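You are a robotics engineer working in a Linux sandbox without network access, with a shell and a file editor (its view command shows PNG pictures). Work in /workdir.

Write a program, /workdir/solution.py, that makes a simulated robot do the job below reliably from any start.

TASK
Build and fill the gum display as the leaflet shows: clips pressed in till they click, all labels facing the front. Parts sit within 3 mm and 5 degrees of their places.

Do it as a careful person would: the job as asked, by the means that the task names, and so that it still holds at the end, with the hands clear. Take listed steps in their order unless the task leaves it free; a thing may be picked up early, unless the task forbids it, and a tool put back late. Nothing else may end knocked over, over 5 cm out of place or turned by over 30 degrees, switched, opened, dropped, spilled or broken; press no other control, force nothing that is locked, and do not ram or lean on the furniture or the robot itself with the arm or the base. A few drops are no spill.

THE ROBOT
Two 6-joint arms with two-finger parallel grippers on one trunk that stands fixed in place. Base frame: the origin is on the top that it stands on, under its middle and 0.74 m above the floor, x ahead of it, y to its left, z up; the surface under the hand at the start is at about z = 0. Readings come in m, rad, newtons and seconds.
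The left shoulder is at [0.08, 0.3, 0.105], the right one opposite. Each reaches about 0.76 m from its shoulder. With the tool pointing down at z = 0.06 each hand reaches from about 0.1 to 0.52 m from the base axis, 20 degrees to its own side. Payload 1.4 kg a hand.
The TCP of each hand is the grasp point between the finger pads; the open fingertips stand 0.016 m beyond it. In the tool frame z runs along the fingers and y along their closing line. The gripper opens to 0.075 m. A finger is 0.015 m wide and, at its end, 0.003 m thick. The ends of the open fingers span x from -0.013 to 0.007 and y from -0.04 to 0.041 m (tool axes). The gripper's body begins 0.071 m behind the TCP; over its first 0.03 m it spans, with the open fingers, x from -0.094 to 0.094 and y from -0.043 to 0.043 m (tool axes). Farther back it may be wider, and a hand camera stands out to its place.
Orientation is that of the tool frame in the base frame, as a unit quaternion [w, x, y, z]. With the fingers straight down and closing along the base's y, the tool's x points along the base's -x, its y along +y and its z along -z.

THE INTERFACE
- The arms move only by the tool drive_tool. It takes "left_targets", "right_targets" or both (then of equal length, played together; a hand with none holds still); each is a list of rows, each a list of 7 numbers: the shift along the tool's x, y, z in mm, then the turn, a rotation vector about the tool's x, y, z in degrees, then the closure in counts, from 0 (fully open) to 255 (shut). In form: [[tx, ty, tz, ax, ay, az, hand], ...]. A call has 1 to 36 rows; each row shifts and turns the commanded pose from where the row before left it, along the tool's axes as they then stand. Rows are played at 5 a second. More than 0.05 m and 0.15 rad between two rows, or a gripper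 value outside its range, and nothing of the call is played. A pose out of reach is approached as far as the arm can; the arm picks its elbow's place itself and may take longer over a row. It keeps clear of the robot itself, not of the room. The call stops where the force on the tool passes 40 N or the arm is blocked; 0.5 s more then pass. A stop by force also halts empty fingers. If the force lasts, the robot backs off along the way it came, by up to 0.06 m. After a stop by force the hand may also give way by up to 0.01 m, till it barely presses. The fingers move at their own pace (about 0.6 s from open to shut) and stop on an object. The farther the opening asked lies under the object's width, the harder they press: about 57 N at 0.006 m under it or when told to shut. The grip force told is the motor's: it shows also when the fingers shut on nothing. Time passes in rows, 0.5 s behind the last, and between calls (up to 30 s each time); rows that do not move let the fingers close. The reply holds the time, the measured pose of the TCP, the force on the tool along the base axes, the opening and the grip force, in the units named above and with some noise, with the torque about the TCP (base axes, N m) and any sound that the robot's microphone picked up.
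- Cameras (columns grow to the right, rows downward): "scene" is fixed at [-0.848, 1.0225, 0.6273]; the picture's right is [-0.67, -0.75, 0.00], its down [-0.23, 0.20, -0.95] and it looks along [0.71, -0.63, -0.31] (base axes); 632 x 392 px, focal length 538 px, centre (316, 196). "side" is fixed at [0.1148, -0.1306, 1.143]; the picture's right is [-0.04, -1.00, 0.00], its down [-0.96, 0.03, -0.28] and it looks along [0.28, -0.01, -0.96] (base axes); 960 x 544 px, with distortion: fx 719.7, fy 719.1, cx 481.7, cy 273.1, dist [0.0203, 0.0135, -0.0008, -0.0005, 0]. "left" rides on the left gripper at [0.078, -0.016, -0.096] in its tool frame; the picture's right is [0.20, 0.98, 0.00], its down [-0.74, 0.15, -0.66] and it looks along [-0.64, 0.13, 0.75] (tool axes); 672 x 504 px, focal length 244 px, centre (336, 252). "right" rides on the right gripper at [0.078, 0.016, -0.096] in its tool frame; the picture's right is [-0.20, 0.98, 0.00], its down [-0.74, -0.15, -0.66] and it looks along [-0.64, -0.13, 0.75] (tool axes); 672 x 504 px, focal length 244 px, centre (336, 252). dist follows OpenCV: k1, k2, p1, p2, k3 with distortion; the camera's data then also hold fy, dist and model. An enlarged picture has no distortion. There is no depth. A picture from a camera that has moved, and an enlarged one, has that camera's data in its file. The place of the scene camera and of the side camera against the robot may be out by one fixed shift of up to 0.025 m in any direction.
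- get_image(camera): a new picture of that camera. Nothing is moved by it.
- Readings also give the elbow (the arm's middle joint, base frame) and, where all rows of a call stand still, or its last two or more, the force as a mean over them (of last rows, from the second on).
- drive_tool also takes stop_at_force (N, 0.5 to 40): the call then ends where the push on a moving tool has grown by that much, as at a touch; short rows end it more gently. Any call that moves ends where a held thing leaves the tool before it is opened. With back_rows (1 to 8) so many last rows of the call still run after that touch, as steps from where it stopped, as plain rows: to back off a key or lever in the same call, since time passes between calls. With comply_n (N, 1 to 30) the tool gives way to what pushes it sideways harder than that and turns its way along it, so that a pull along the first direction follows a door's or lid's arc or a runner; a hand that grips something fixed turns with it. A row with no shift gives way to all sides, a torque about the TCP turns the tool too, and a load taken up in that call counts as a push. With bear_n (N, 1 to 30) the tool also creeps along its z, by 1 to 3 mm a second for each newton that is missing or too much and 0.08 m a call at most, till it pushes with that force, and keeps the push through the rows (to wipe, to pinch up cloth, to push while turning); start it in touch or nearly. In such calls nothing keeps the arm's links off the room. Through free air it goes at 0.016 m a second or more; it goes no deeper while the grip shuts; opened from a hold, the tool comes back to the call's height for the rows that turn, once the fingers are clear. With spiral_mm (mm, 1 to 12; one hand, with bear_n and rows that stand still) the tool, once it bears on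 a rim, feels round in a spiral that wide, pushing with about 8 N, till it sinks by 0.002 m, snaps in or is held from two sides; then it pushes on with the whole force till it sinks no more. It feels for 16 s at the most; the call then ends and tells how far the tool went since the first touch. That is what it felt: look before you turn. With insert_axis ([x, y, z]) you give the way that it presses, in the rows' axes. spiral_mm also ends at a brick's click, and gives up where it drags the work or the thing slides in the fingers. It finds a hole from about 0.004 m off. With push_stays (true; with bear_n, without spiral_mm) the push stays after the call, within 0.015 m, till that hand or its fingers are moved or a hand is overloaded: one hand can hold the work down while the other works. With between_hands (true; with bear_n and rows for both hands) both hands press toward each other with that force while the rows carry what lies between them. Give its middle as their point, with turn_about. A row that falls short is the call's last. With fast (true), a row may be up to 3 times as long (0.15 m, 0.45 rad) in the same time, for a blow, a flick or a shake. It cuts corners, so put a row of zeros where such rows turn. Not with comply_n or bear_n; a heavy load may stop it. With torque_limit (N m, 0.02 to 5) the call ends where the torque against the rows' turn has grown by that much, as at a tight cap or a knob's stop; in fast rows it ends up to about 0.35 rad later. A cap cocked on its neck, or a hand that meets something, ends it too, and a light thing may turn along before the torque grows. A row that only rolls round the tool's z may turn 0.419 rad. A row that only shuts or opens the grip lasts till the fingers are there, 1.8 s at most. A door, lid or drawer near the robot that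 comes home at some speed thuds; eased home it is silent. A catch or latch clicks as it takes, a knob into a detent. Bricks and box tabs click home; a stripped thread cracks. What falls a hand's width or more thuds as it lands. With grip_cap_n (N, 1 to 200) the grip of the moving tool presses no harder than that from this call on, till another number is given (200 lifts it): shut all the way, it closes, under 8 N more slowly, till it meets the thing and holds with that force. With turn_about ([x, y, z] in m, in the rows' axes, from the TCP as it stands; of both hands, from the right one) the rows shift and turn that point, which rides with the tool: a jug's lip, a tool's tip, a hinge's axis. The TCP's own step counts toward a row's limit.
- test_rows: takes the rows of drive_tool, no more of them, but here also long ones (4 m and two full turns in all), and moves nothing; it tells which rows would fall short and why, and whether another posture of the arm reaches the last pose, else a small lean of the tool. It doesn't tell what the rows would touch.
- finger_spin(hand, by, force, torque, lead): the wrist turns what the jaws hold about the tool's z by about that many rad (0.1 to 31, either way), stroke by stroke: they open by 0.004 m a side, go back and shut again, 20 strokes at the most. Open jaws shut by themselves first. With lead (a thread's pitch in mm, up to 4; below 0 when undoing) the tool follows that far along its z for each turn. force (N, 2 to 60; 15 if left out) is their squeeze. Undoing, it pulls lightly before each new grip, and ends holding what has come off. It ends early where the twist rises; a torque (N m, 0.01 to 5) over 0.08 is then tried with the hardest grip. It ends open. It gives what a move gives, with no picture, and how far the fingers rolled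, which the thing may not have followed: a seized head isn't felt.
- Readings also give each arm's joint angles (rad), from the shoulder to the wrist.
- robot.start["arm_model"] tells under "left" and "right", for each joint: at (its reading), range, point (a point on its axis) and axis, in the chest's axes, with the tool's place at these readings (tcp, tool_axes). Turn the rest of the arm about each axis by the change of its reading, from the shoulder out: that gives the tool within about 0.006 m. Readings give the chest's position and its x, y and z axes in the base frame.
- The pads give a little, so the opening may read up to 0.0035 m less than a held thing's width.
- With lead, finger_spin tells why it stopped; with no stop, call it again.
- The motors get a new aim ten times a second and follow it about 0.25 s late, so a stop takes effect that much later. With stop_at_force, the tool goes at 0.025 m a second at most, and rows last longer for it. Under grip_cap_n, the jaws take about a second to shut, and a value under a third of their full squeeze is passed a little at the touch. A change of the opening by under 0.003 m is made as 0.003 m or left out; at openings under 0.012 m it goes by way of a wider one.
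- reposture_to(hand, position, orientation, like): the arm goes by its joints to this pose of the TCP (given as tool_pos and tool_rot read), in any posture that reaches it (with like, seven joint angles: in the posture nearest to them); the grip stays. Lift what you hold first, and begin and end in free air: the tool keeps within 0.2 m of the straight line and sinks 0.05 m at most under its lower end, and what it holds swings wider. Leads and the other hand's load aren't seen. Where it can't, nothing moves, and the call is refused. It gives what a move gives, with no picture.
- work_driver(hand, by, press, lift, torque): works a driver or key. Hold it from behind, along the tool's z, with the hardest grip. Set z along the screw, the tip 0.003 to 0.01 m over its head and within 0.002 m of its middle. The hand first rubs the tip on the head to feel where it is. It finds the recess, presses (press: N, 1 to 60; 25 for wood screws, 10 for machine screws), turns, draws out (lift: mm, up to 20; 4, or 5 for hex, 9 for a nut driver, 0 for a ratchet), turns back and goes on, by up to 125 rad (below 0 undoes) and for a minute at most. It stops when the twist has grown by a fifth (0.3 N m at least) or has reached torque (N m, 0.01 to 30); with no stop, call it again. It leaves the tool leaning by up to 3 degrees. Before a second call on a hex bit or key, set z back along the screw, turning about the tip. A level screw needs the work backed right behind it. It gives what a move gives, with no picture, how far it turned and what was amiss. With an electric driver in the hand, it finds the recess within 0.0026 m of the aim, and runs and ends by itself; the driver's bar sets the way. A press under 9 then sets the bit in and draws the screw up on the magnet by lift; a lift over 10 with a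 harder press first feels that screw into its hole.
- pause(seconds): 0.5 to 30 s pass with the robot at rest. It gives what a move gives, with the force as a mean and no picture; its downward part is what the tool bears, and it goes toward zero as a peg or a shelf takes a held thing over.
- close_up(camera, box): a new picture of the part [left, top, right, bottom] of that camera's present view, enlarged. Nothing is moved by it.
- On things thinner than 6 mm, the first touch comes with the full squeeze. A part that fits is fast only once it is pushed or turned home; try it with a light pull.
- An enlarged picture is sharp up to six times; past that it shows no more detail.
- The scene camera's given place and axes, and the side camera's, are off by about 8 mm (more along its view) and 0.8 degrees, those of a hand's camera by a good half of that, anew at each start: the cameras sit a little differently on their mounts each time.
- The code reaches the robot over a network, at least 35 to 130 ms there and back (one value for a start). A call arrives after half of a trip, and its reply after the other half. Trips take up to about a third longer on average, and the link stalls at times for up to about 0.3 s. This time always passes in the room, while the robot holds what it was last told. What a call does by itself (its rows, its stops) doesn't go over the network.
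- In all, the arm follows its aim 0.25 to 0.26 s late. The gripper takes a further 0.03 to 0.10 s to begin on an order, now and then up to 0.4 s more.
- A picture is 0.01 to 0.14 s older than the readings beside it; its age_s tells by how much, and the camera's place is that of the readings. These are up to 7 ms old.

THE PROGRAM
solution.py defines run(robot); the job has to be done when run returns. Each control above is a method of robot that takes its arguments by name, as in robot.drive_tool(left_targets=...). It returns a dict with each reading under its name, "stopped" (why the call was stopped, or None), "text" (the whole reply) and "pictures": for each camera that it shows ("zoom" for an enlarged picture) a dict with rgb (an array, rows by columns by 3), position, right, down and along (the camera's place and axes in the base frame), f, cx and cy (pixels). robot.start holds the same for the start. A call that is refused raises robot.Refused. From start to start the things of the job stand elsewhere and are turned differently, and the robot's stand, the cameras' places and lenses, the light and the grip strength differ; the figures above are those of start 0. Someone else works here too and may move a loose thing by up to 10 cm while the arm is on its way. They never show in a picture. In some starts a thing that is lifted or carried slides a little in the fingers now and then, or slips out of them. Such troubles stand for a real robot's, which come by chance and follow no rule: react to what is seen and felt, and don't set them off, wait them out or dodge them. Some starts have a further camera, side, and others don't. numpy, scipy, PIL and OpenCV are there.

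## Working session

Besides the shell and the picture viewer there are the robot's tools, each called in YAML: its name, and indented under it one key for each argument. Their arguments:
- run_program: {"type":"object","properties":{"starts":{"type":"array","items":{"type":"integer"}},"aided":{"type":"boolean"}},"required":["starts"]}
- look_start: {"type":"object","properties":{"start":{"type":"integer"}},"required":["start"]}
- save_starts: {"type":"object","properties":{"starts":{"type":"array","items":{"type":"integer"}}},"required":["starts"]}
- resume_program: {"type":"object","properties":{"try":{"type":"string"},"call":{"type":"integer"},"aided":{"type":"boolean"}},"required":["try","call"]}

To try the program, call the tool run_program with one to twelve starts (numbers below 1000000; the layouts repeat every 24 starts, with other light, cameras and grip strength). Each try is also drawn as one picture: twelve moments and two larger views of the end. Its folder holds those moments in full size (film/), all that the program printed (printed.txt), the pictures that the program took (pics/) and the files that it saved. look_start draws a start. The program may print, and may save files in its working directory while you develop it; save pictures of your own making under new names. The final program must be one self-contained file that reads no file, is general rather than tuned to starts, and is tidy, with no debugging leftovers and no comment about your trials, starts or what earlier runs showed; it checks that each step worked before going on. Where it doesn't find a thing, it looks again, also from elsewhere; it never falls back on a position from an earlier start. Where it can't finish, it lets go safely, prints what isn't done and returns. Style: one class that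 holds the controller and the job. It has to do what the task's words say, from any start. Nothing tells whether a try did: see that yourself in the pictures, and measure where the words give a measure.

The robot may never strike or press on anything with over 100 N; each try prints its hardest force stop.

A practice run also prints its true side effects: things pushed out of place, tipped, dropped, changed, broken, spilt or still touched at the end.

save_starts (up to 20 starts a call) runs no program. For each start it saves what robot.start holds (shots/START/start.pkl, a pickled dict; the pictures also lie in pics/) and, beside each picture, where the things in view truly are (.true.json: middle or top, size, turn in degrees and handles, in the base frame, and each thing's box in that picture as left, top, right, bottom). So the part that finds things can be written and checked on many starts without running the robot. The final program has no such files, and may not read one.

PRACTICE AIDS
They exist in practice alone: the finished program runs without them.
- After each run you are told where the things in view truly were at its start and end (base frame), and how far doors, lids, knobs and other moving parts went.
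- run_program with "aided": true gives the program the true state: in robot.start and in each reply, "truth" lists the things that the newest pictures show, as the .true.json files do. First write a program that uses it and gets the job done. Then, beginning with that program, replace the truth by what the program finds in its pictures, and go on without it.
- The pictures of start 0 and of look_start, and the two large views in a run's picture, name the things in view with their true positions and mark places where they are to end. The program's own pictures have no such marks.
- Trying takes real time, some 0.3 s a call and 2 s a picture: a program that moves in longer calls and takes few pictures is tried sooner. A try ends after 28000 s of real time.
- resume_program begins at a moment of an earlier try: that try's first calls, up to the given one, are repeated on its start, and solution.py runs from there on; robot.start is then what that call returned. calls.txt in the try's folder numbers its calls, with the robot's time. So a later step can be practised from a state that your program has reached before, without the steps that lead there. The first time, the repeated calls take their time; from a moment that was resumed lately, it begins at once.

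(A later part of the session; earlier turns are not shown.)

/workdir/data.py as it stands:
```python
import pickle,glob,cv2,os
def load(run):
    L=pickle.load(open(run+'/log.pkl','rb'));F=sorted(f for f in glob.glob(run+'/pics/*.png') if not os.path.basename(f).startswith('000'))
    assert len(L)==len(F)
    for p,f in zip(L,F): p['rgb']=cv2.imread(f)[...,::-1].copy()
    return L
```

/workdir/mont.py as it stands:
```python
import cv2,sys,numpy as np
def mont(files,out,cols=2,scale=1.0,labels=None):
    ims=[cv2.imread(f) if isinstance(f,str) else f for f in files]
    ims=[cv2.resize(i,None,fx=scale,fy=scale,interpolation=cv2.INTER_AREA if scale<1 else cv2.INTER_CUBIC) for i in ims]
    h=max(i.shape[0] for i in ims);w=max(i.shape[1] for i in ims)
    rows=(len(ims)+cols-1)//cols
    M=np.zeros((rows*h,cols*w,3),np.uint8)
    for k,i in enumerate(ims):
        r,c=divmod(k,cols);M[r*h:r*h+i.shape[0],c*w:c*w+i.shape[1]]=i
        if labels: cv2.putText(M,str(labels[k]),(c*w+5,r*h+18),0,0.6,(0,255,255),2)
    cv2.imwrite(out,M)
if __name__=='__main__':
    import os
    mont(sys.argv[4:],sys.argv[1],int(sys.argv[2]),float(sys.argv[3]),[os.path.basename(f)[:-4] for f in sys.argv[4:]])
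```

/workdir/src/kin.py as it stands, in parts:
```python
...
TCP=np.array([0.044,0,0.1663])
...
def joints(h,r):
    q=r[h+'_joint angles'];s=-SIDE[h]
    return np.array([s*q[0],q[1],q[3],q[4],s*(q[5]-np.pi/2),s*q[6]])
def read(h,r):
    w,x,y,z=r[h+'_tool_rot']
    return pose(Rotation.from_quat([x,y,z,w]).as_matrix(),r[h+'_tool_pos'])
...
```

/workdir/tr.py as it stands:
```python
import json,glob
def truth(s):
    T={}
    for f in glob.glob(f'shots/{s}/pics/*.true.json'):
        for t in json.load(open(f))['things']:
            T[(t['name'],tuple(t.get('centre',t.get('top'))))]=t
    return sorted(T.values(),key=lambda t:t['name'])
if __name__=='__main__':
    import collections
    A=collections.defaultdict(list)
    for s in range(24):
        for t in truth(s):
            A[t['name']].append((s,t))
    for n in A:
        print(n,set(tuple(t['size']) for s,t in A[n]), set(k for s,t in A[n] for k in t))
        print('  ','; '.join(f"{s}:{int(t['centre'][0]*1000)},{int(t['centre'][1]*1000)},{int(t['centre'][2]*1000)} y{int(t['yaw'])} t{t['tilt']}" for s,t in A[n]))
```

View /workdir/v/a.png

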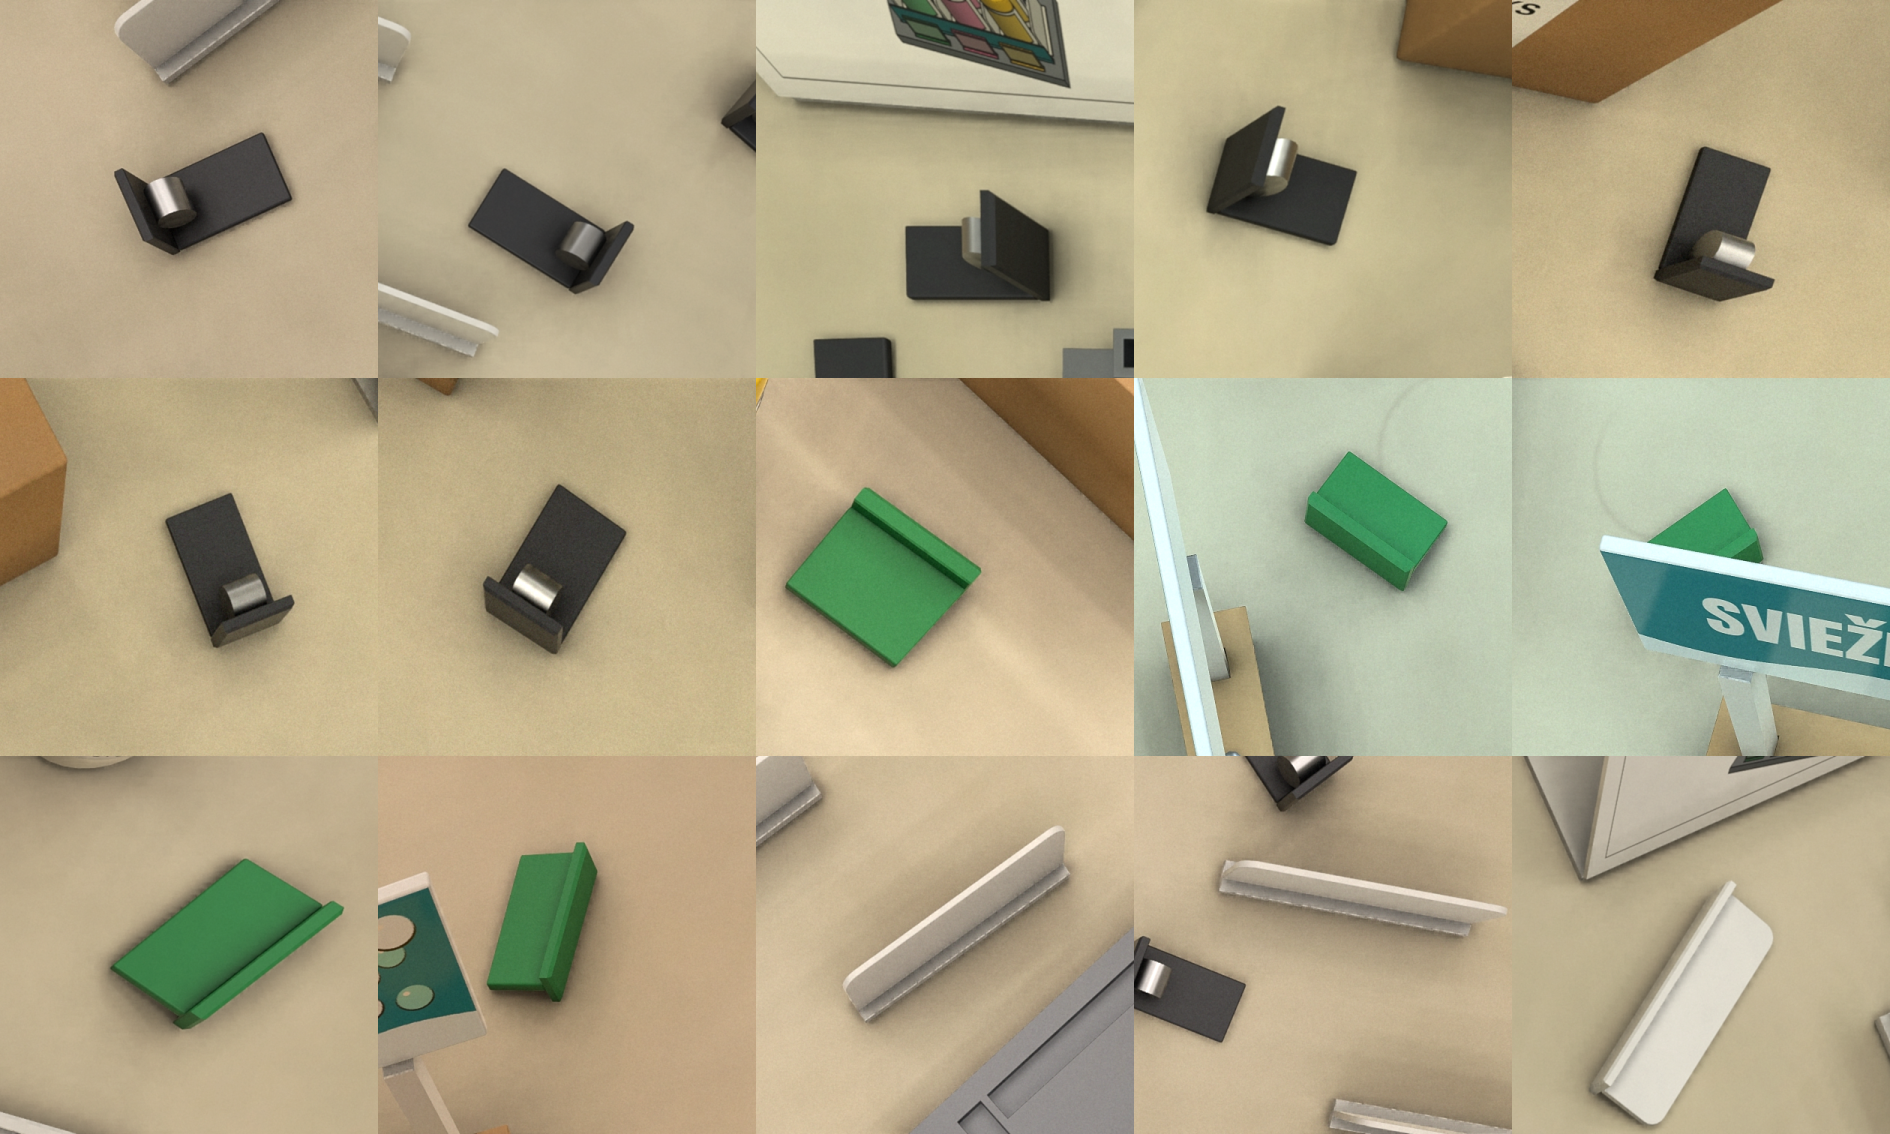

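View /workdir/v/b.png

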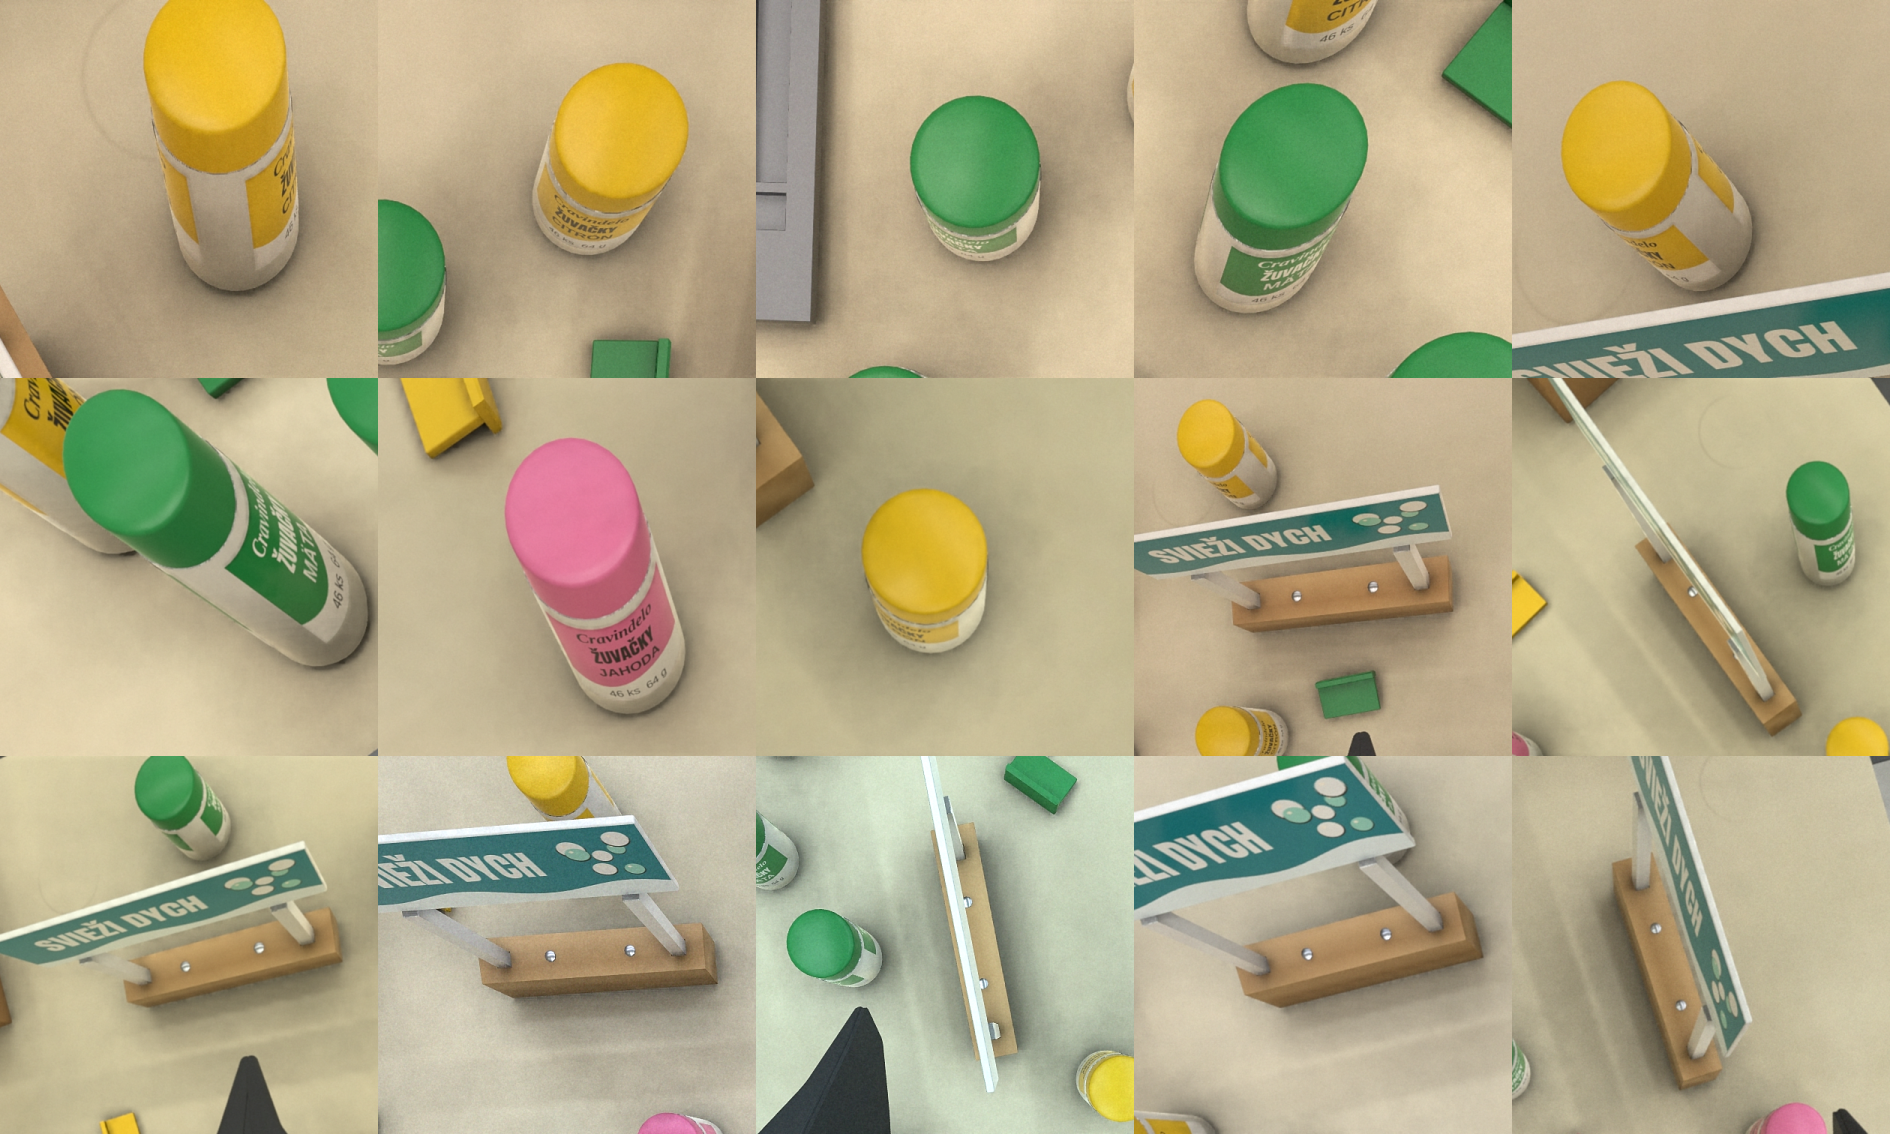

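```bash
cd /workdir
cat > src/a_geo.py <<'E'
"""Builds and fills the gum display with two arms, guided by the hand cameras."""

from itertools import product
from types import SimpleNamespace as Record

import cv2
import numpy as np
from scipy.spatial import ConvexHull
from scipy.spatial.distance import cdist
from scipy.spatial.transform import Rotation

MM = 1e-3
DEG = np.pi / 180
X, Y, Z = np.eye(3)


# ---------------------------------------------------------------- poses

def rot(vector):
    """Rotation matrices of rotation vectors, for any leading shape."""
    vector = np.asarray(vector, float)
    return Rotation.from_rotvec(vector.reshape(-1, 3)).as_matrix().reshape(vector.shape + (3,))


def rotvec(R):
    return Rotation.from_matrix(R.reshape(-1, 3, 3)).as_rotvec().reshape(R.shape[:-1])


def pose(R=np.eye(3), p=(0, 0, 0)):
    R, p = np.asarray(R), np.asarray(p)
    T = np.zeros(np.broadcast_shapes(R.shape[:-2], p.shape[:-1]) + (4, 4))
    T[..., :3, :3], T[..., :3, 3], T[..., 3, 3] = R, p, 1
    return T


def shift(p):
    return pose(p=p)


def turn(axis, angle, p=(0, 0, 0)):
    """Poses at p that are turned about the coordinate axis with this number."""
    angle = np.asarray(angle, float)
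    i, j = (axis + 1) % 3, (axis + 2) % 3
    R = np.zeros(angle.shape + (3, 3))
    R[..., axis, axis] = 1
    R[..., i, i] = R[..., j, j] = np.cos(angle)
    R[..., j, i] = np.sin(angle)
    R[..., i, j] = -R[..., j, i]
    return pose(R, p)


def inv(T):
    R = np.swapaxes(T[..., :3, :3], -1, -2)
    return pose(R, -(R @ T[..., :3, 3:])[..., 0])


def apply(T, points):
    """Points carried by one pose, or by each of many."""
    if T.ndim == 2:
        return np.asarray(points) @ T[:3, :3].T + T[:3, 3]
    return points @ np.swapaxes(T[..., :3, :3], -1, -2) + T[..., None, :3, 3]


def norm(v):
    return np.linalg.norm(v, axis=-1)


def unit(v):
    return v / np.maximum(norm(v), 1e-12)[..., None]


def dot(a, b):
    return (a * b).sum(-1)


def gap(A, B, point=(0, 0, 0)):
    """Shift of a body's point and the body's turn that lead from pose B to pose A."""
    moved = ((A - B) @ np.append(point, 1))[..., :3]
    return np.concatenate([moved, rotvec(A[..., :3, :3] @ np.swapaxes(B[..., :3, :3], -1, -2))], -1)


def nudge(T, step, point=(0, 0, 0)):
    """The inverse of gap: pose T, turned about its point and shifted."""
    centre = apply(T, point)
    return pose(rot(step[..., 3:]), centre + step[..., :3]) @ shift(-centre) @ T


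def spread(shifts, turns, axes=np.eye(3)):
    """Covariance of a pose from its deviations (mm, degrees) along the given axes."""
    root = np.kron(np.eye(2), axes) * np.r_[np.ones(3) * shifts * MM, np.ones(3) * turns * DEG]
    return root @ root.T


# ---------------------------------------------------------------- the arms

SIDE = {"left": 1.0, "right": -1.0}
OTHER = {"left": "right", "right": "left"}
UPPER_ARM = 0.264
FOREARM = np.array([0.245, 0, 0.06])
WRIST_LINK = 0.074
SHOULDER_OUT = 0.02
WRIST_TO_TCP = np.array([0.044, 0, 0.1663])
JOINT_LOW = np.array([-2.5, -1.53, 0.3, -1.535, -1.535, -2.059])
JOINT_HIGH = np.array([2.5, 2.05, 3.05, 1.535, 1.535, 2.059])
FULL_OPENING = 0.075
FINGER_TIP = 0.016
POINT_DOWN = turn(1, np.pi)


def arm_root(hand):
    return np.array([0.06, 0.3 * SIDE[hand], 0.105])


def links(hand, q):
    """Frames of the upper arm, the forearm, the wrist link and the tool."""
    upper = turn(2, q[..., 0], arm_root(hand)) @ turn(1, q[..., 1], SHOULDER_OUT * X)
    fore = upper @ turn(1, q[..., 2] - np.pi / 2, UPPER_ARM * Z)
    wrist = fore @ turn(1, q[..., 3] - np.pi / 2, FOREARM)
    tool = wrist @ turn(0, -q[..., 4], -WRIST_LINK * Z) @ POINT_DOWN @ turn(2, q[..., 5])
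    return upper, fore, wrist, tool @ shift(WRIST_TO_TCP)


def forward(hand, q):
    return links(hand, q)[3]


def inverse(hand, T):
    """Joint angles, elbow up, of tool poses; NaN where the arm is too short."""
    R = T[..., :3, :3]
    wrist = T[..., :3, 3] - R @ WRIST_TO_TCP - arm_root(hand)
    yaw = np.arctan2(wrist[..., 1], wrist[..., 0])
    c, s = np.cos(yaw)[..., None], np.sin(yaw)[..., None]
    ahead, across = c * R[..., 0, :] + s * R[..., 1, :], c * R[..., 1, :] - s * R[..., 0, :]
    pitch = np.arctan2(-ahead[..., 2], -R[..., 2, 2])
    out = np.hypot(wrist[..., 0], wrist[..., 1]) - SHOULDER_OUT + WRIST_LINK * np.sin(pitch)
    up = wrist[..., 2] + WRIST_LINK * np.cos(pitch)
    fore = norm(FOREARM)
    cosine = (out ** 2 + up ** 2 - UPPER_ARM ** 2 - fore ** 2) / (2 * UPPER_ARM * fore)
    bend = np.arccos(np.where(abs(cosine) <= 1, cosine, np.nan))
    shoulder = np.arctan2(out, up) - np.arctan2(fore * np.sin(bend), UPPER_ARM + fore * cosine)
    elbow = bend + np.arctan2(FOREARM[2], FOREARM[0])
    return np.stack([yaw, shoulder, elbow, pitch + np.pi - shoulder - elbow,
                     -np.arcsin(across[..., 2].clip(-1, 1)),
                     np.arctan2(across[..., 0], across[..., 1])], -1)


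def slack(q):
    """How far the joints are from their nearest limit; negative where out of reach."""
    return np.nan_to_num(np.minimum(q - JOINT_LOW, JOINT_HIGH - q).min(-1), nan=-1.0)


def jacobian(hand, q, point=(0, 0, 0)):
    return gap(forward(hand, q + 1e-5 * np.eye(6)), forward(hand, q), point).T / 1e-5


def weight_torques(q):
    """Rough torques (N m) of the arm's own weight at its joints."""
    fore, pitch = q[..., 1] + q[..., 2] - np.pi / 2, q[..., 1:4].sum(-1) - np.pi
    torques = np.zeros(q.shape)
    torques[..., 4] = -0.5 * np.cos(pitch) * np.sin(q[..., 4])
    torques[..., 3] = 0.2 * np.cos(pitch) - (0.95 + 0.5 * np.cos(q[..., 4])) * np.sin(pitch)
    torques[..., 2] = torques[..., 3] + 4.5 * np.cos(fore) + 1.3 * np.sin(fore)
    torques[..., 1] = torques[..., 2] + 7.6 * np.sin(q[..., 1])
    return torques


def nominal_mount(hand):
    """Pose of a hand's camera in its tool frame, as the readings have it."""
    side = SIDE[hand]
    along = unit(np.array([-0.643, 0.1325 * side, 0.7544]))
    right = unit(np.cross(along, Z))
    return pose(np.c_[right, np.cross(along, right), along], [0.078, -0.016 * side, -0.096])


E
cat > src/b_shapes.py <<'E'
# ---------------------------------------------------------------- shapes (built in mm)

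def block(xs, ys, zs):
    return np.array(list(product(xs, ys, zs)), float)


def slab(length, width, low, high, x=0.0, y=0.0):
    return block((x - length / 2, x + length / 2), (y - width / 2, y + width / 2), (low, high))


def foot(length, width, height, chamfer, x=0.0):
    return np.r_[slab(length, width, chamfer, height, x),
                 slab(length - 2 * chamfer, width - 2 * chamfer, 0, chamfer, x)[::2]]


def lathe(profile, sides=36):
    angles = np.arange(sides) * 2 * np.pi / sides
    return np.array([[r * np.cos(a), r * np.sin(a), z] for r, z in profile for a in angles])


def edge_samples(a, b, normals, spans, outward, kind, step, lift=(0, 0, 0)):
    """Rows of: point, tangent, two face normals, two face spans, outward, probe point, kind."""
    a, b = np.asarray(a, float), np.asarray(b, float)
    count = max(1, round(norm(b - a) / step))
    points = a + np.outer((np.arange(count) + 0.5) / count, b - a)
    fixed = np.r_[unit(b - a), np.ravel(normals), np.ravel(spans) * MM, unit(np.asarray(outward, float))]
    return np.c_[points * MM, np.tile(fixed, (count, 1)), (points + lift) * MM, np.full(count, kind)]


PLAIN, TINTED, BORDER, FLOOR = range(4)


def solid_edges(vertices, kind, step):
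    """Edge samples of a convex solid."""
    hull = ConvexHull(vertices)
    rows = []
    for i, (corners, neighbours) in enumerate(zip(hull.simplices, hull.neighbors)):
        for k, j in enumerate(neighbours):
            faces = hull.equations[[i, j]]
            a, b = vertices[np.delete(corners, k)]
            if j < i or faces[0, :3] @ faces[1, :3] > 0.9999 or norm(b - a) < 2.2:
                continue
            along, spans = unit(b - a), []
            for face in faces:
                reach = vertices[abs(vertices @ face[:3] + face[3]) < 0.05] - a
                reach -= np.outer(reach @ along, along)
                spans.append(reach[norm(reach).argmax()])
            rows.append(edge_samples(a, b, faces[:, :3], spans, faces[:, :3].sum(0), kind, step))
    return rows


def print_edge(a, b, normal, outward, step=3):
    """Edge samples of the border of a printed patch."""
    wide = 20 * np.asarray(outward, float)
    return edge_samples(a, b, [normal, normal], [wide, wide], outward, BORDER, step, 0.5 * normal)


def hole_edges(x, y, length, width, top, depth, floor=True):
    rows = []
    for normal, along, reach, half in ((X, Y, length, width), (Y, X, width, length)):
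        for wall in (normal, -normal):
            middle = np.array([x, y, top]) - wall * reach / 2
            a, b = middle - along * (half / 2 - 1), middle + along * (half / 2 - 1)
            down = -depth * Z
            rows.append(edge_samples(a, b, [Z, wall], [-20 * wall, down], -wall, BORDER, 4))
            if floor:
                rows.append(edge_samples(a + down, b + down, [Z, wall], [10 * wall, -down], wall,
                                         FLOOR, 4, 3 * wall - down))
    return rows


def half_spaces(vertices):
    return np.unique(ConvexHull(vertices).equations.round(6), axis=0) * [1, 1, 1, MM]


def make_shape(tinted, plain=(), marks=(), step=3):
    """A union of convex solids; the tinted ones have the colour that the thing is known by."""
    solids = [*tinted, *plain]
    rows = list(marks)
    for k, solid in enumerate(solids):
        rows += solid_edges(solid, TINTED if k < len(tinted) else PLAIN, step)
    corners = np.concatenate(solids) * MM
    centre = (corners.min(0) + corners.max(0)) / 2
    return Record(edges=np.concatenate(rows), hulls=[half_spaces(s) for s in solids],
                  solids=[s * MM for s in solids], tinted=len(tinted), corners=corners, centre=centre,
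                  radius=norm(corners - centre).max())


BASE_TOP = 14.0
POCKET_DEPTH = 4.5
SOCKET_TOP = 38.0
SOCKET_Y = 92.0
LANES = {"mint": -66.0, "strawberry": 0.0, "lemon": 66.0}


def base_shape(depth=POCKET_DEPTH, play=1.0, sy=SOCKET_Y, so=19.0, si=11.0, top=BASE_TOP):
    pockets = [(x, 10, 14, 120) for x in (-99, -33, 33, 99)] + [(0, -62, 212, 14)]
    pockets += [(x, y, *size) for x in LANES.values() for y, size in ((59, (30, 24)), (-90, (48, 14)))]
    marks = [row for x, y, length, width in pockets
             for row in hole_edges(x, y, length + play, width + play, top, depth)]
    marks += [row for x in (-66, 66) for row in hole_edges(x, sy, si, si, SOCKET_TOP, 20, False)]
    sockets = [slab(so, so, top, SOCKET_TOP, x, sy) for x in (-66, 66)]
    return make_shape([slab(236, 212, 0, top), *sockets], marks=marks, step=4)


def divider_shape(h=5.0, c=1.2, t=3.0, r=9.0, l=120.0):
    arc = np.linspace(0, np.pi / 2, 5)
    blade = np.array([[s * (l / 2 - r + r * np.cos(a)), y, 40 - r + r * np.sin(a)]
                      for s in (-1, 1) for y in (-t / 2, t / 2) for a in arc])
    return make_shape([foot(120, 14, h, c), np.r_[blade, slab(l, t, h, 20)[::2]]])


def rail_shape(h=5.0, c=1.2, t=3.0, l=212.0):
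    return make_shape([foot(212, 14, h, c), slab(l, t, h, 26)])


def ticket_shape(h=5.0, c=1.2, t=3.0, l=47.0, y=0.0, top=31.0):
    return make_shape([foot(48, 14, h, c), slab(l, t, h, top, 0, y)], step=2)


def pusher_shape(h=5.0, c=1.2, t=3.0, l=30.0, r=8.0, cl=16.0, cy=0.0, cz=13.0, top=58.0):
    coil = lathe([(r, -cl / 2), (r, cl / 2)], 16)[:, [2, 0, 1]] + [0, cy, cz]
    return make_shape([foot(30, 24, h, c), slab(l, t, h, top, 0, t / 2 - 12)], [coil], step=2)


def pot_shape(rl=22.5, zl=61.0, b=2.0, rb=23.0, bb=3.0, half=60.0, z0=20.0, z1=55.0, top=76.0):
    def ray(angle):
        return np.array([np.sin(angle), -np.cos(angle), 0])

    marks = []
    for middle in (0, np.pi):
        angles = middle + np.linspace(-half, half, 13) * DEG
        for angle, side in ((angles[0], -1), (angles[-1], 1)):
            marks.append(print_edge(rb * ray(angle) + z0 * Z, rb * ray(angle) + z1 * Z, ray(angle),
                                    side * np.cross(Z, ray(angle)), 1.5))
        for a, b_ in zip(angles, angles[1:]):
            marks += [print_edge(rb * ray(a) + z * Z, rb * ray(b_) + z * Z, ray((a + b_) / 2), way)
                      for z, way in ((z0, -Z), (z1, Z))]
    lid = lathe([(rl, zl), (rl, top - b), (rl - 0.13 * b, top - 0.5 * b), (rl - 0.5 * b, top - 0.13 * b), (rl - b, top)])
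    body = lathe([(rb - bb, 0), (rb - 0.5 * bb, 0.13 * bb), (rb - 0.13 * bb, 0.5 * bb), (rb, bb), (rb, zl - 4), (rl - 0.5, zl)])
    return make_shape([lid], [body], marks)


def sign_shape(t=4.0, low=120.0, ptop=122.0, p=10.0, m=1.0, c=1.5):
    left, right, top, face = m - 95, 95 - m, 170 - m, -t / 2
    marks = [print_edge([left, face, top], [right, face, top], -Y, Z)]
    marks += [print_edge([x, face, 135], [x, face, top], -Y, np.sign(x) * X) for x in (left, right)]
    return make_shape([], [slab(190, t, low, 170)] + [foot(p, p, ptop, c, x) for x in (-66, 66)], marks)


def holder_shape(l=170.0, w=34.0, h=28.0):
    return make_shape([slab(l, w, 0, h)], step=5)


def carton_shape(l=190.0, w=130.0, h=100.0):
    return make_shape([slab(l, w, 0, h)], step=8)


FINGER_SECTIONS = ((16, 5.5, -6.5, 0, 2.2), (-9, 6.2, -30, 0, 6.2), (-30, 6.8, -50, 1.0, 15.5),
                   (-51, 7.4, -92, 2.8, 27), (-62, 7.5, -95, 3.6, 27))


def finger_solids(side, opening, sections=FINGER_SECTIONS):
    """A finger from its sections: z, the two ends in x, and the inner and outer face in y."""
    rings = [block((x0, x1), side * (opening / MM / 2 + np.array([inner, outer])), [z])
             for z, x0, x1, inner, outer in sections]
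    return [np.r_[a, b] for a, b in zip(rings, rings[1:])]


def gripper_solids(opening):
    reach = max(44, opening / MM / 2 + 28)
    return [*finger_solids(1, opening), *finger_solids(-1, opening),
            block((8, -95), (-reach, reach), (-62, -71)), block((8, -95), (-44, 44), (-71, -88)),
            block((-15, -73), (-29, 29), (-88, -200))]


E
cat > src/c_vision.py <<'E'
# ---------------------------------------------------------------- vision

def project(view, points):
    """Pixels of points that are given in the camera's frame."""
    return points[..., :2] / np.maximum(points[..., 2:], 1e-3) * view.focal + view.centre


def rays(view, pixels):
    """Directions, in the view's outer frame, in which pixels look."""
    flat = (np.asarray(pixels, float) - view.centre) / view.focal
    return np.concatenate([flat, np.ones(flat.shape[:-1] + (1,))], -1) @ view.pose[:3, :3].T


def on_level(view, pixels, height):
    ray, eye = rays(view, pixels), view.pose[:3, 3]
    return eye + ray * (height - eye[2]) / np.minimum(ray[..., 2:], -1e-3)


def in_picture(view, pixels, border=3):
    return ((pixels > border) & (pixels < np.array(view.rgb.shape[1::-1]) - 1 - border)).all(-1)


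def sample(image, pixels):
    grid = pixels.reshape(len(pixels), -1, 2).astype(np.float32)
    values = cv2.remap(image, grid, None, cv2.INTER_LINEAR, borderMode=cv2.BORDER_REPLICATE)
    return values.reshape(pixels.shape[:-1] + image.shape[2:])


def blur(image, sigma):
    if sigma > 4 and min(image.shape[:2]) > 16:
        small = cv2.resize(image, None, fx=0.5, fy=0.5, interpolation=cv2.INTER_AREA)
        return cv2.resize(blur(small, sigma / 2), image.shape[1::-1])
    return cv2.GaussianBlur(image, (0, 0), sigma)


def paint(view, solids, T, mask=None):
    """Marks the pixels that convex solids at pose T cover."""
    if mask is None:
        mask = np.zeros(view.rgb.shape[:2], np.uint8)
    near = 0.01
    for solid in solids:
        points = apply(inv(view.pose) @ T, solid)
        front, back = points[points[:, 2] > near], points[points[:, 2] <= near]
        if len(front):
            share = (front[:, None, 2:] - near) / (front[:, None, 2:] - back[:, 2:])
            cuts = (front[:, None] + share * (back - front[:, None])).reshape(-1, 3)
            pixels = project(view, np.r_[front, cuts]).clip(-2e4, 2e4)
            cv2.fillConvexPoly(mask, cv2.convexHull(pixels.round().astype(np.int32)), 1)
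    return mask


def behind(hull, eye, points, grow=-1e-4):
    """Whether a convex solid lies between the eye and each point."""
    start = hull[:, :3] @ eye + hull[:, 3] - grow
    rate = (points - eye) @ hull[:, :3].T
    cross = -start / np.where(abs(rate) < 1e-12, 1e-12, rate)
    return np.where(rate <= -1e-12, cross, 0).max(1) < np.where(rate > -1e-12, cross, 1).min(1).clip(max=1)


def tones(view):
    """Lightness, redness and blueness of each pixel against the table's colour."""
    if view.tones is None:
        ratio = np.log((blur(view.rgb, 0.7) / view.table + 0.06) / 1.06).astype(np.float32)
        red, green, blue = cv2.split(ratio)
        view.tones = (red + green + blue) / 3, red - green, blue - green
    return view.tones


def above(value, level, width):
    return np.clip((value - level) / width + 0.5, 0, 1)


def colour_map(view, colour):
    """How much each pixel looks like the named colour, from 0 to 1."""
    light, red, blue = tones(view)
    rules = {
        "table": lambda: above(-abs(blue - red / 2), -0.09, 0.05) * above(-abs(red), -0.09, 0.05) * above(light, -0.5, 0.2),
        "white": lambda: above(blue - red / 2 + 0.2 * light.clip(-0.1, 0.3), 0.085, 0.08)
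        * above(light, -0.55, 0.2) * above(-abs(red), -0.2, 0.1),
        "grey": lambda: above(blue - red / 2, 0.14, 0.08) * above(-abs(red + 0.08), -0.14, 0.08)
        * above(-light, 0.1, 0.15) * above(light, -0.85, 0.2),
        "dark": lambda: above(-light, 0.6, 1.2),
        "black": lambda: above(-light, 0.72, 0.35) * above(-abs(red + 0.05), -0.22, 0.1),
        "teal": lambda: above(-red, 0.4, 0.3) * above(blue, 0.0, 0.1),
        "mint": lambda: above(-red, 0.35, 0.3) * above(-blue, 0.0, 0.1),
        "strawberry": lambda: above(red, 0.22, 0.2) * above(blue, 0.12, 0.1),
        "lemon": lambda: above(-blue - red, 0.33, 0.3) * above(red, -0.15, 0.1),
        "brown": lambda: above(red, 0.14, 0.1) * above(-blue, 0.06, 0.1) * above(blue + red, -0.25, 0.15),
    }
    if colour not in view.maps:
        view.maps[colour] = rules[colour]().astype(np.float32)
    return view.maps[colour]


def outline(shape, T, view, covered):
    """The edge samples of a shape at pose T that a view shows, with their pixels and normals."""
    to_camera = inv(view.pose) @ T
    eye = inv(to_camera)[:3, 3]
    edges = shape.edges
    facing = [dot(edges[:, k:k + 3], eye - edges[:, :3]) > 0 for k in (6, 9)]
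    kind = edges[:, 24]
    rim = (facing[0] ^ facing[1]) & (kind != FLOOR)
    sharp = (dot(edges[:, 6:9], edges[:, 9:12]) < 0.8) | (kind == BORDER)
    seen = apply(to_camera, edges[:, :3])
    pixels = project(view, seen)
    keep = (rim | facing[0] & facing[1] & sharp) & (seen[:, 2] > 0.02) & in_picture(view, pixels)
    column, row = pixels[keep].round().astype(int).T
    keep[keep] = covered[row, column] == 0
    for hull in shape.hulls:
        keep[keep] = ~behind(hull, eye, edges[keep, 21:24])
    edges, pixels, rim, kind, depth = edges[keep], pixels[keep], rim[keep], kind[keep], seen[keep, 2]

    def moved(vectors):
        return project(view, apply(to_camera, edges[:, :3] + vectors)) - pixels

    along = moved(1e-4 * edges[:, 3:6])
    normals = unit(along)[:, ::-1] * [1, -1]
    normals *= np.where(dot(normals, moved(1e-4 * edges[:, 18:21])) < 0, -1, 1)[:, None]
    narrow = np.any([front[keep] & (abs(dot(normals, moved(edges[:, k:k + 3]))) < 2.5)
                     for front, k in zip(facing, (12, 15))], 0)
    signed = rim & (kind == TINTED)
    beyond = eye + 3 * rays(view, pixels + 2 * normals) @ T[:3, :3]
    for hull in shape.hulls[:shape.tinted]:
        signed[signed] = ~behind(hull, eye, beyond[signed])
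    keep = (rim | ~narrow) & (norm(along) * depth > 0.25e-4 * view.focal)
    return Record(points=edges[keep, :3], pixels=pixels[keep], normals=normals[keep], rim=rim[keep],
                  signed=(signed | (kind >= BORDER))[keep], view=view)


def thinned(lines, count):
    pick = np.linspace(0, len(lines.points) - 1, min(count, len(lines.points))).astype(int)
    return Record(**{k: v if k == "view" else v[pick] for k, v in vars(lines).items()})


def line_jacobian(lines, T, centre):
    """How far each edge sample moves along its normal (pixels) as the pose is nudged."""
    view = lines.view
    points = apply(T, lines.points)
    seen = apply(inv(view.pose), points)
    slope = np.c_[lines.normals, -dot(lines.normals, seen[:, :2]) / seen[:, 2]] * view.focal / seen[:, 2:]
    slope = slope @ view.pose[:3, :3].T
    return np.c_[slope, np.cross(points - apply(T, centre), slope)]


def contrast_image(view):
    """Brightness and two stretched colour differences, in units of the table's brightness."""
    if "contrast" not in view.maps:
        mix = np.array([[0.33, 0.34, 0.33], [0.9, -0.9, 0], [-0.6, -0.6, 1.2]]) / view.table
        view.maps["contrast"] = blur(cv2.transform(view.rgb, mix), 0.7)
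    return view.maps["contrast"]


def edge_field(view, colour):
    """Thin edges by their doubled direction, and the slope of a colour's map."""
    if "edges" not in view.maps:
        image = contrast_image(view)
        dx, dy = cv2.Sobel(image, -1, 1, 0) / 8, cv2.Sobel(image, -1, 0, 1) / 8
        total = np.ones((1, 3), np.float32)
        cosine, sine = cv2.transform(dx * dx - dy * dy, total), cv2.transform(2 * dx * dy, total)
        power, angle = cv2.cartToPolar(cosine, sine)
        strength = np.sqrt(power)
        gx, gy = cv2.polarToCart(strength * 4000, angle / 2)
        ridge = cv2.Canny(gx.astype(np.int16), gy.astype(np.int16), 24, 24, L2gradient=True) > 0
        weight = ridge / (power + (0.008 + 0.014 * image[..., 0].clip(0, 1)) ** 2)
        view.maps["edges"] = [cosine * weight, sine * weight]
    tint = colour_map(view, colour)
    return cv2.merge(view.maps["edges"] + [cv2.Sobel(tint, -1, 1, 0) / 8, cv2.Sobel(tint, -1, 0, 1) / 8])


def search(shape, colour, guess, prior, sights, rng):
    """Coarse-to-fine random search for the pose whose edges agree best with the pictures."""
    root = np.linalg.cholesky(prior)
    steps = 1.3 * rng.standard_normal((900, 6))
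    steps[0] = 0
    best, sigma = guess, None
    fields = [edge_field(view, colour) for view, _ in sights]
    while sigma is None or sigma > 0.9:
        seen = [(thinned(outline(shape, best, *sight), 160), field) for sight, field in zip(sights, fields)]
        seen = [(lines, field) for lines, field in seen if len(lines.points) > 5]
        if not seen:
            break
        J = np.concatenate([line_jacobian(lines, best, shape.centre) for lines, _ in seen]) @ root
        motion = J.T @ J / len(J)
        if sigma is None:
            sigma = np.clip(np.sqrt(np.trace(motion)) / 3, 1.6, 14)
        else:
            jitter = np.linalg.cholesky(np.linalg.inv(motion / sigma ** 2 + 6 * np.eye(6)))
            noise = rng.standard_normal((16 * len(steps), 6)) @ jitter.T
            steps = np.r_[steps, np.repeat(steps, 16, 0) + noise * rng.uniform(0.3, 1.5, (len(noise), 1))]
        poses = nudge(guess, steps @ root.T, shape.centre)
        score = -0.004 * dot(steps, steps)
        for lines, field in seen:
            pixels = project(lines.view, apply(inv(lines.view.pose) @ poses, lines.points))
            low = np.maximum(pixels.min((0, 1)) - 3 * sigma, 0).astype(int)
            high = np.minimum(pixels.max((0, 1)) + 3 * sigma + 2, 1e4).astype(int)
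            patch = np.tanh(blur(field[low[1]:high[1], low[0]:high[0]], sigma) * np.float32(2.5 * sigma))
            nx, ny = lines.normals.T
            wanted = np.c_[nx * nx - ny * ny, 2 * nx * ny, -1.5 * lines.normals * lines.signed[:, None]]
            agreement = np.einsum("hnc,nc->hn", sample(patch, pixels - low), wanted.astype(np.float32))
            score += (agreement * in_picture(lines.view, pixels, 0)).sum(1) / len(J)
        order = np.argsort(-score)[:20]
        steps, best = steps[order], poses[order[0]]
        sigma /= 1.35
    return best


def nearest_edges(lines, reach):
    """Offset along each normal to the likeliest edge nearby, and how clear that edge is."""
    offsets = np.arange(-reach - 1.5, reach + 1.51, 0.5)
    across = lines.pixels[:, None] + lines.normals[:, None] * offsets[:, None]
    along = (lines.normals[:, ::-1] * [1, -1])[:, None]
    profile = sum(sample(contrast_image(lines.view), across + k * along) for k in (-1.5, 0, 1.5)) / 3
    slope = norm(profile[:, 2:] - profile[:, :-2])
    before, middle, after, offsets = slope[:, :-2], slope[:, 1:-1], slope[:, 2:], offsets[2:-2]
    floor = 0.006 + 0.012 * profile[..., 0].mean(1, keepdims=True).clip(0, 1)
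    clarity = ((middle >= before) & (middle >= after)) * middle ** 2 / (middle ** 2 + floor ** 2)
    pick = np.arange(len(slope)), (clarity * middle ** 0.3 * np.exp(-(offsets / reach) ** 2)).argmax(1)
    bend = np.minimum(before[pick] - 2 * middle[pick] + after[pick], -1e-9)
    return offsets[pick[1]] + (0.25 * (before[pick] - after[pick]) / bend).clip(-0.3, 0.3), clarity[pick]


def refine(shape, start, guess, prior, sights):
    """Robust least-squares fit of a shape's edges, held to the guess by the prior."""
    T, stiffness = start, np.linalg.inv(prior)
    for reach in (4, 3, 2.5, 2, 2):
        seen = [lines for lines in (outline(shape, T, *sight) for sight in sights) if len(lines.points) > 5]
        if not seen:
            return Record(pose=guess, quality=0.0, count=0, covariance=prior, information=0 * prior)
        J = np.concatenate([line_jacobian(lines, T, shape.centre) for lines in seen])
        offset, clarity = np.concatenate([nearest_edges(lines, reach) for lines in seen], 1)
        scale = np.maximum(reach / 2.5, 0.3 * MM * norm(J[:, :3]))
        pull, step = stiffness @ gap(guess, T, shape.centre), np.zeros(6)
        for _ in range(5):
            weight = clarity / (1 + ((offset - J @ step) / scale) ** 2) ** 2 / scale ** 2
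            information = J.T @ (J * weight[:, None])
            step = np.linalg.solve(information + stiffness, J.T @ (weight * offset) + pull)
        T = nudge(T, step, shape.centre)
    quality = np.mean(clarity * np.exp(-0.5 * ((offset - J @ step) / scale) ** 2))
    return Record(pose=T, quality=quality, count=len(J), information=information,
                  covariance=np.linalg.inv(information + stiffness))


E
cat > dv.py <<'E'
# dev helpers
import pickle,glob,os,sys,time
for f in ('a_geo','b_shapes','c_vision'): exec(open(f'/workdir/src/{f}.py').read())
from mont import mont
from data import load
from tr import truth
np.set_printoptions(precision=2,suppress=True,linewidth=200)
U=np.r_[[1e3]*3,[180/np.pi]*3]
def campose(p):
    u,_,vt=np.linalg.svd(np.c_[p['right'],p['down'],p['along']]);return pose(u@vt,p['position'])
def mkview(p,table=None):
    h=p['cam'];C=campose(p)
    return Record(rgb=p['rgb'].astype(np.float32),focal=p['f'],centre=np.array([p['cx'],p['cy']])-.5,pose=C,hand=h,q=inverse(h,C@inv(nominal_mount(h))),opening=p['r'][h+'_opening'],table=table,tones=None,maps={},name=p['name'],thing=p.get('thing'))
def draw(view,items,covered=None,crop=None,scale=1):
    im=(view.rgb/view.table.mean()*170).clip(0,255).astype(np.uint8)[...,::-1].copy()
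    if covered is None: covered=np.zeros(im.shape[:2],np.uint8)
    L=[outline(s,T,view,covered) for s,T in items];o=np.zeros(2)
    if crop:
        P=np.concatenate([l.pixels for l in L]+[np.zeros((0,2))])
        if not len(P): P=np.array([[0,0],[672,504]])
        c=(P.min(0)+P.max(0))/2;w=max(np.ptp(P,axis=0).max()*.6,30);o=c-w;scale=crop/2/w
        im=cv2.warpAffine(im,np.c_[np.eye(2)*scale,-o*scale],(crop,crop),flags=cv2.INTER_CUBIC)
    elif scale!=1: im=cv2.warpAffine(im,np.c_[np.eye(2)*scale,o],(int(672*scale),int(504*scale)),flags=cv2.INTER_CUBIC)
    for l in L:
        for u,sg in zip(l.pixels,l.signed): cv2.circle(im,tuple(((u-o)*scale*8).round().astype(int)),7,(0,0,255) if sg else (255,80,0),-1,cv2.LINE_AA,3)
    return im
E
cat > t_mount.py <<'E'
from dv import *
M={h:[] for h in SIDE}
for s in range(40):
    d=pickle.load(open(f'shots/{s}/start.pkl','rb'))
    for h in SIDE:
        m=d['arm_model'][h];u,_,vt=np.linalg.svd(np.array(m['tool_axes']).T);T=pose(u@vt,np.array(m['tcp'])+[0,0,.105])
        q=np.array(m['at']);sg=-SIDE[h];q=np.array([sg*q[0],q[1],q[3],q[4],sg*(q[5]-np.pi/2),sg*q[6]])
        M[h].append(np.r_[gap(inv(forward(h,q))@campose(d['pictures'][h]),nominal_mount(h))*U,gap(forward(h,q),T)*U,(inverse(h,T)-q)/DEG])
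for h in SIDE: print(np.mean(M[h],0),'\n',np.std(M[h],0))
E
python3 t_mount.py
```

```text
[-0.12  0.07 -0.24 -0.   -0.03 -0.06  0.   -0.   -0.03  0.   -0.   -0.    0.   -0.   -0.01  0.01 -0.   -0.  ] 
 [0.35 0.13 0.37 0.05 0.05 0.05 0.03 0.03 0.04 0.   0.01 0.   0.01 0.01 0.01 0.01 0.   0.01]
[-0.03 -0.08 -0.01 -0.   -0.02  0.06  0.01  0.   -0.02 -0.   -0.   -0.   -0.   -0.   -0.    0.01  0.   -0.  ] 
 [0.1  0.08 0.09 0.05 0.05 0.05 0.03 0.03 0.03 0.   0.   0.   0.01 0.01 0.01 0.01 0.   0.01]
```

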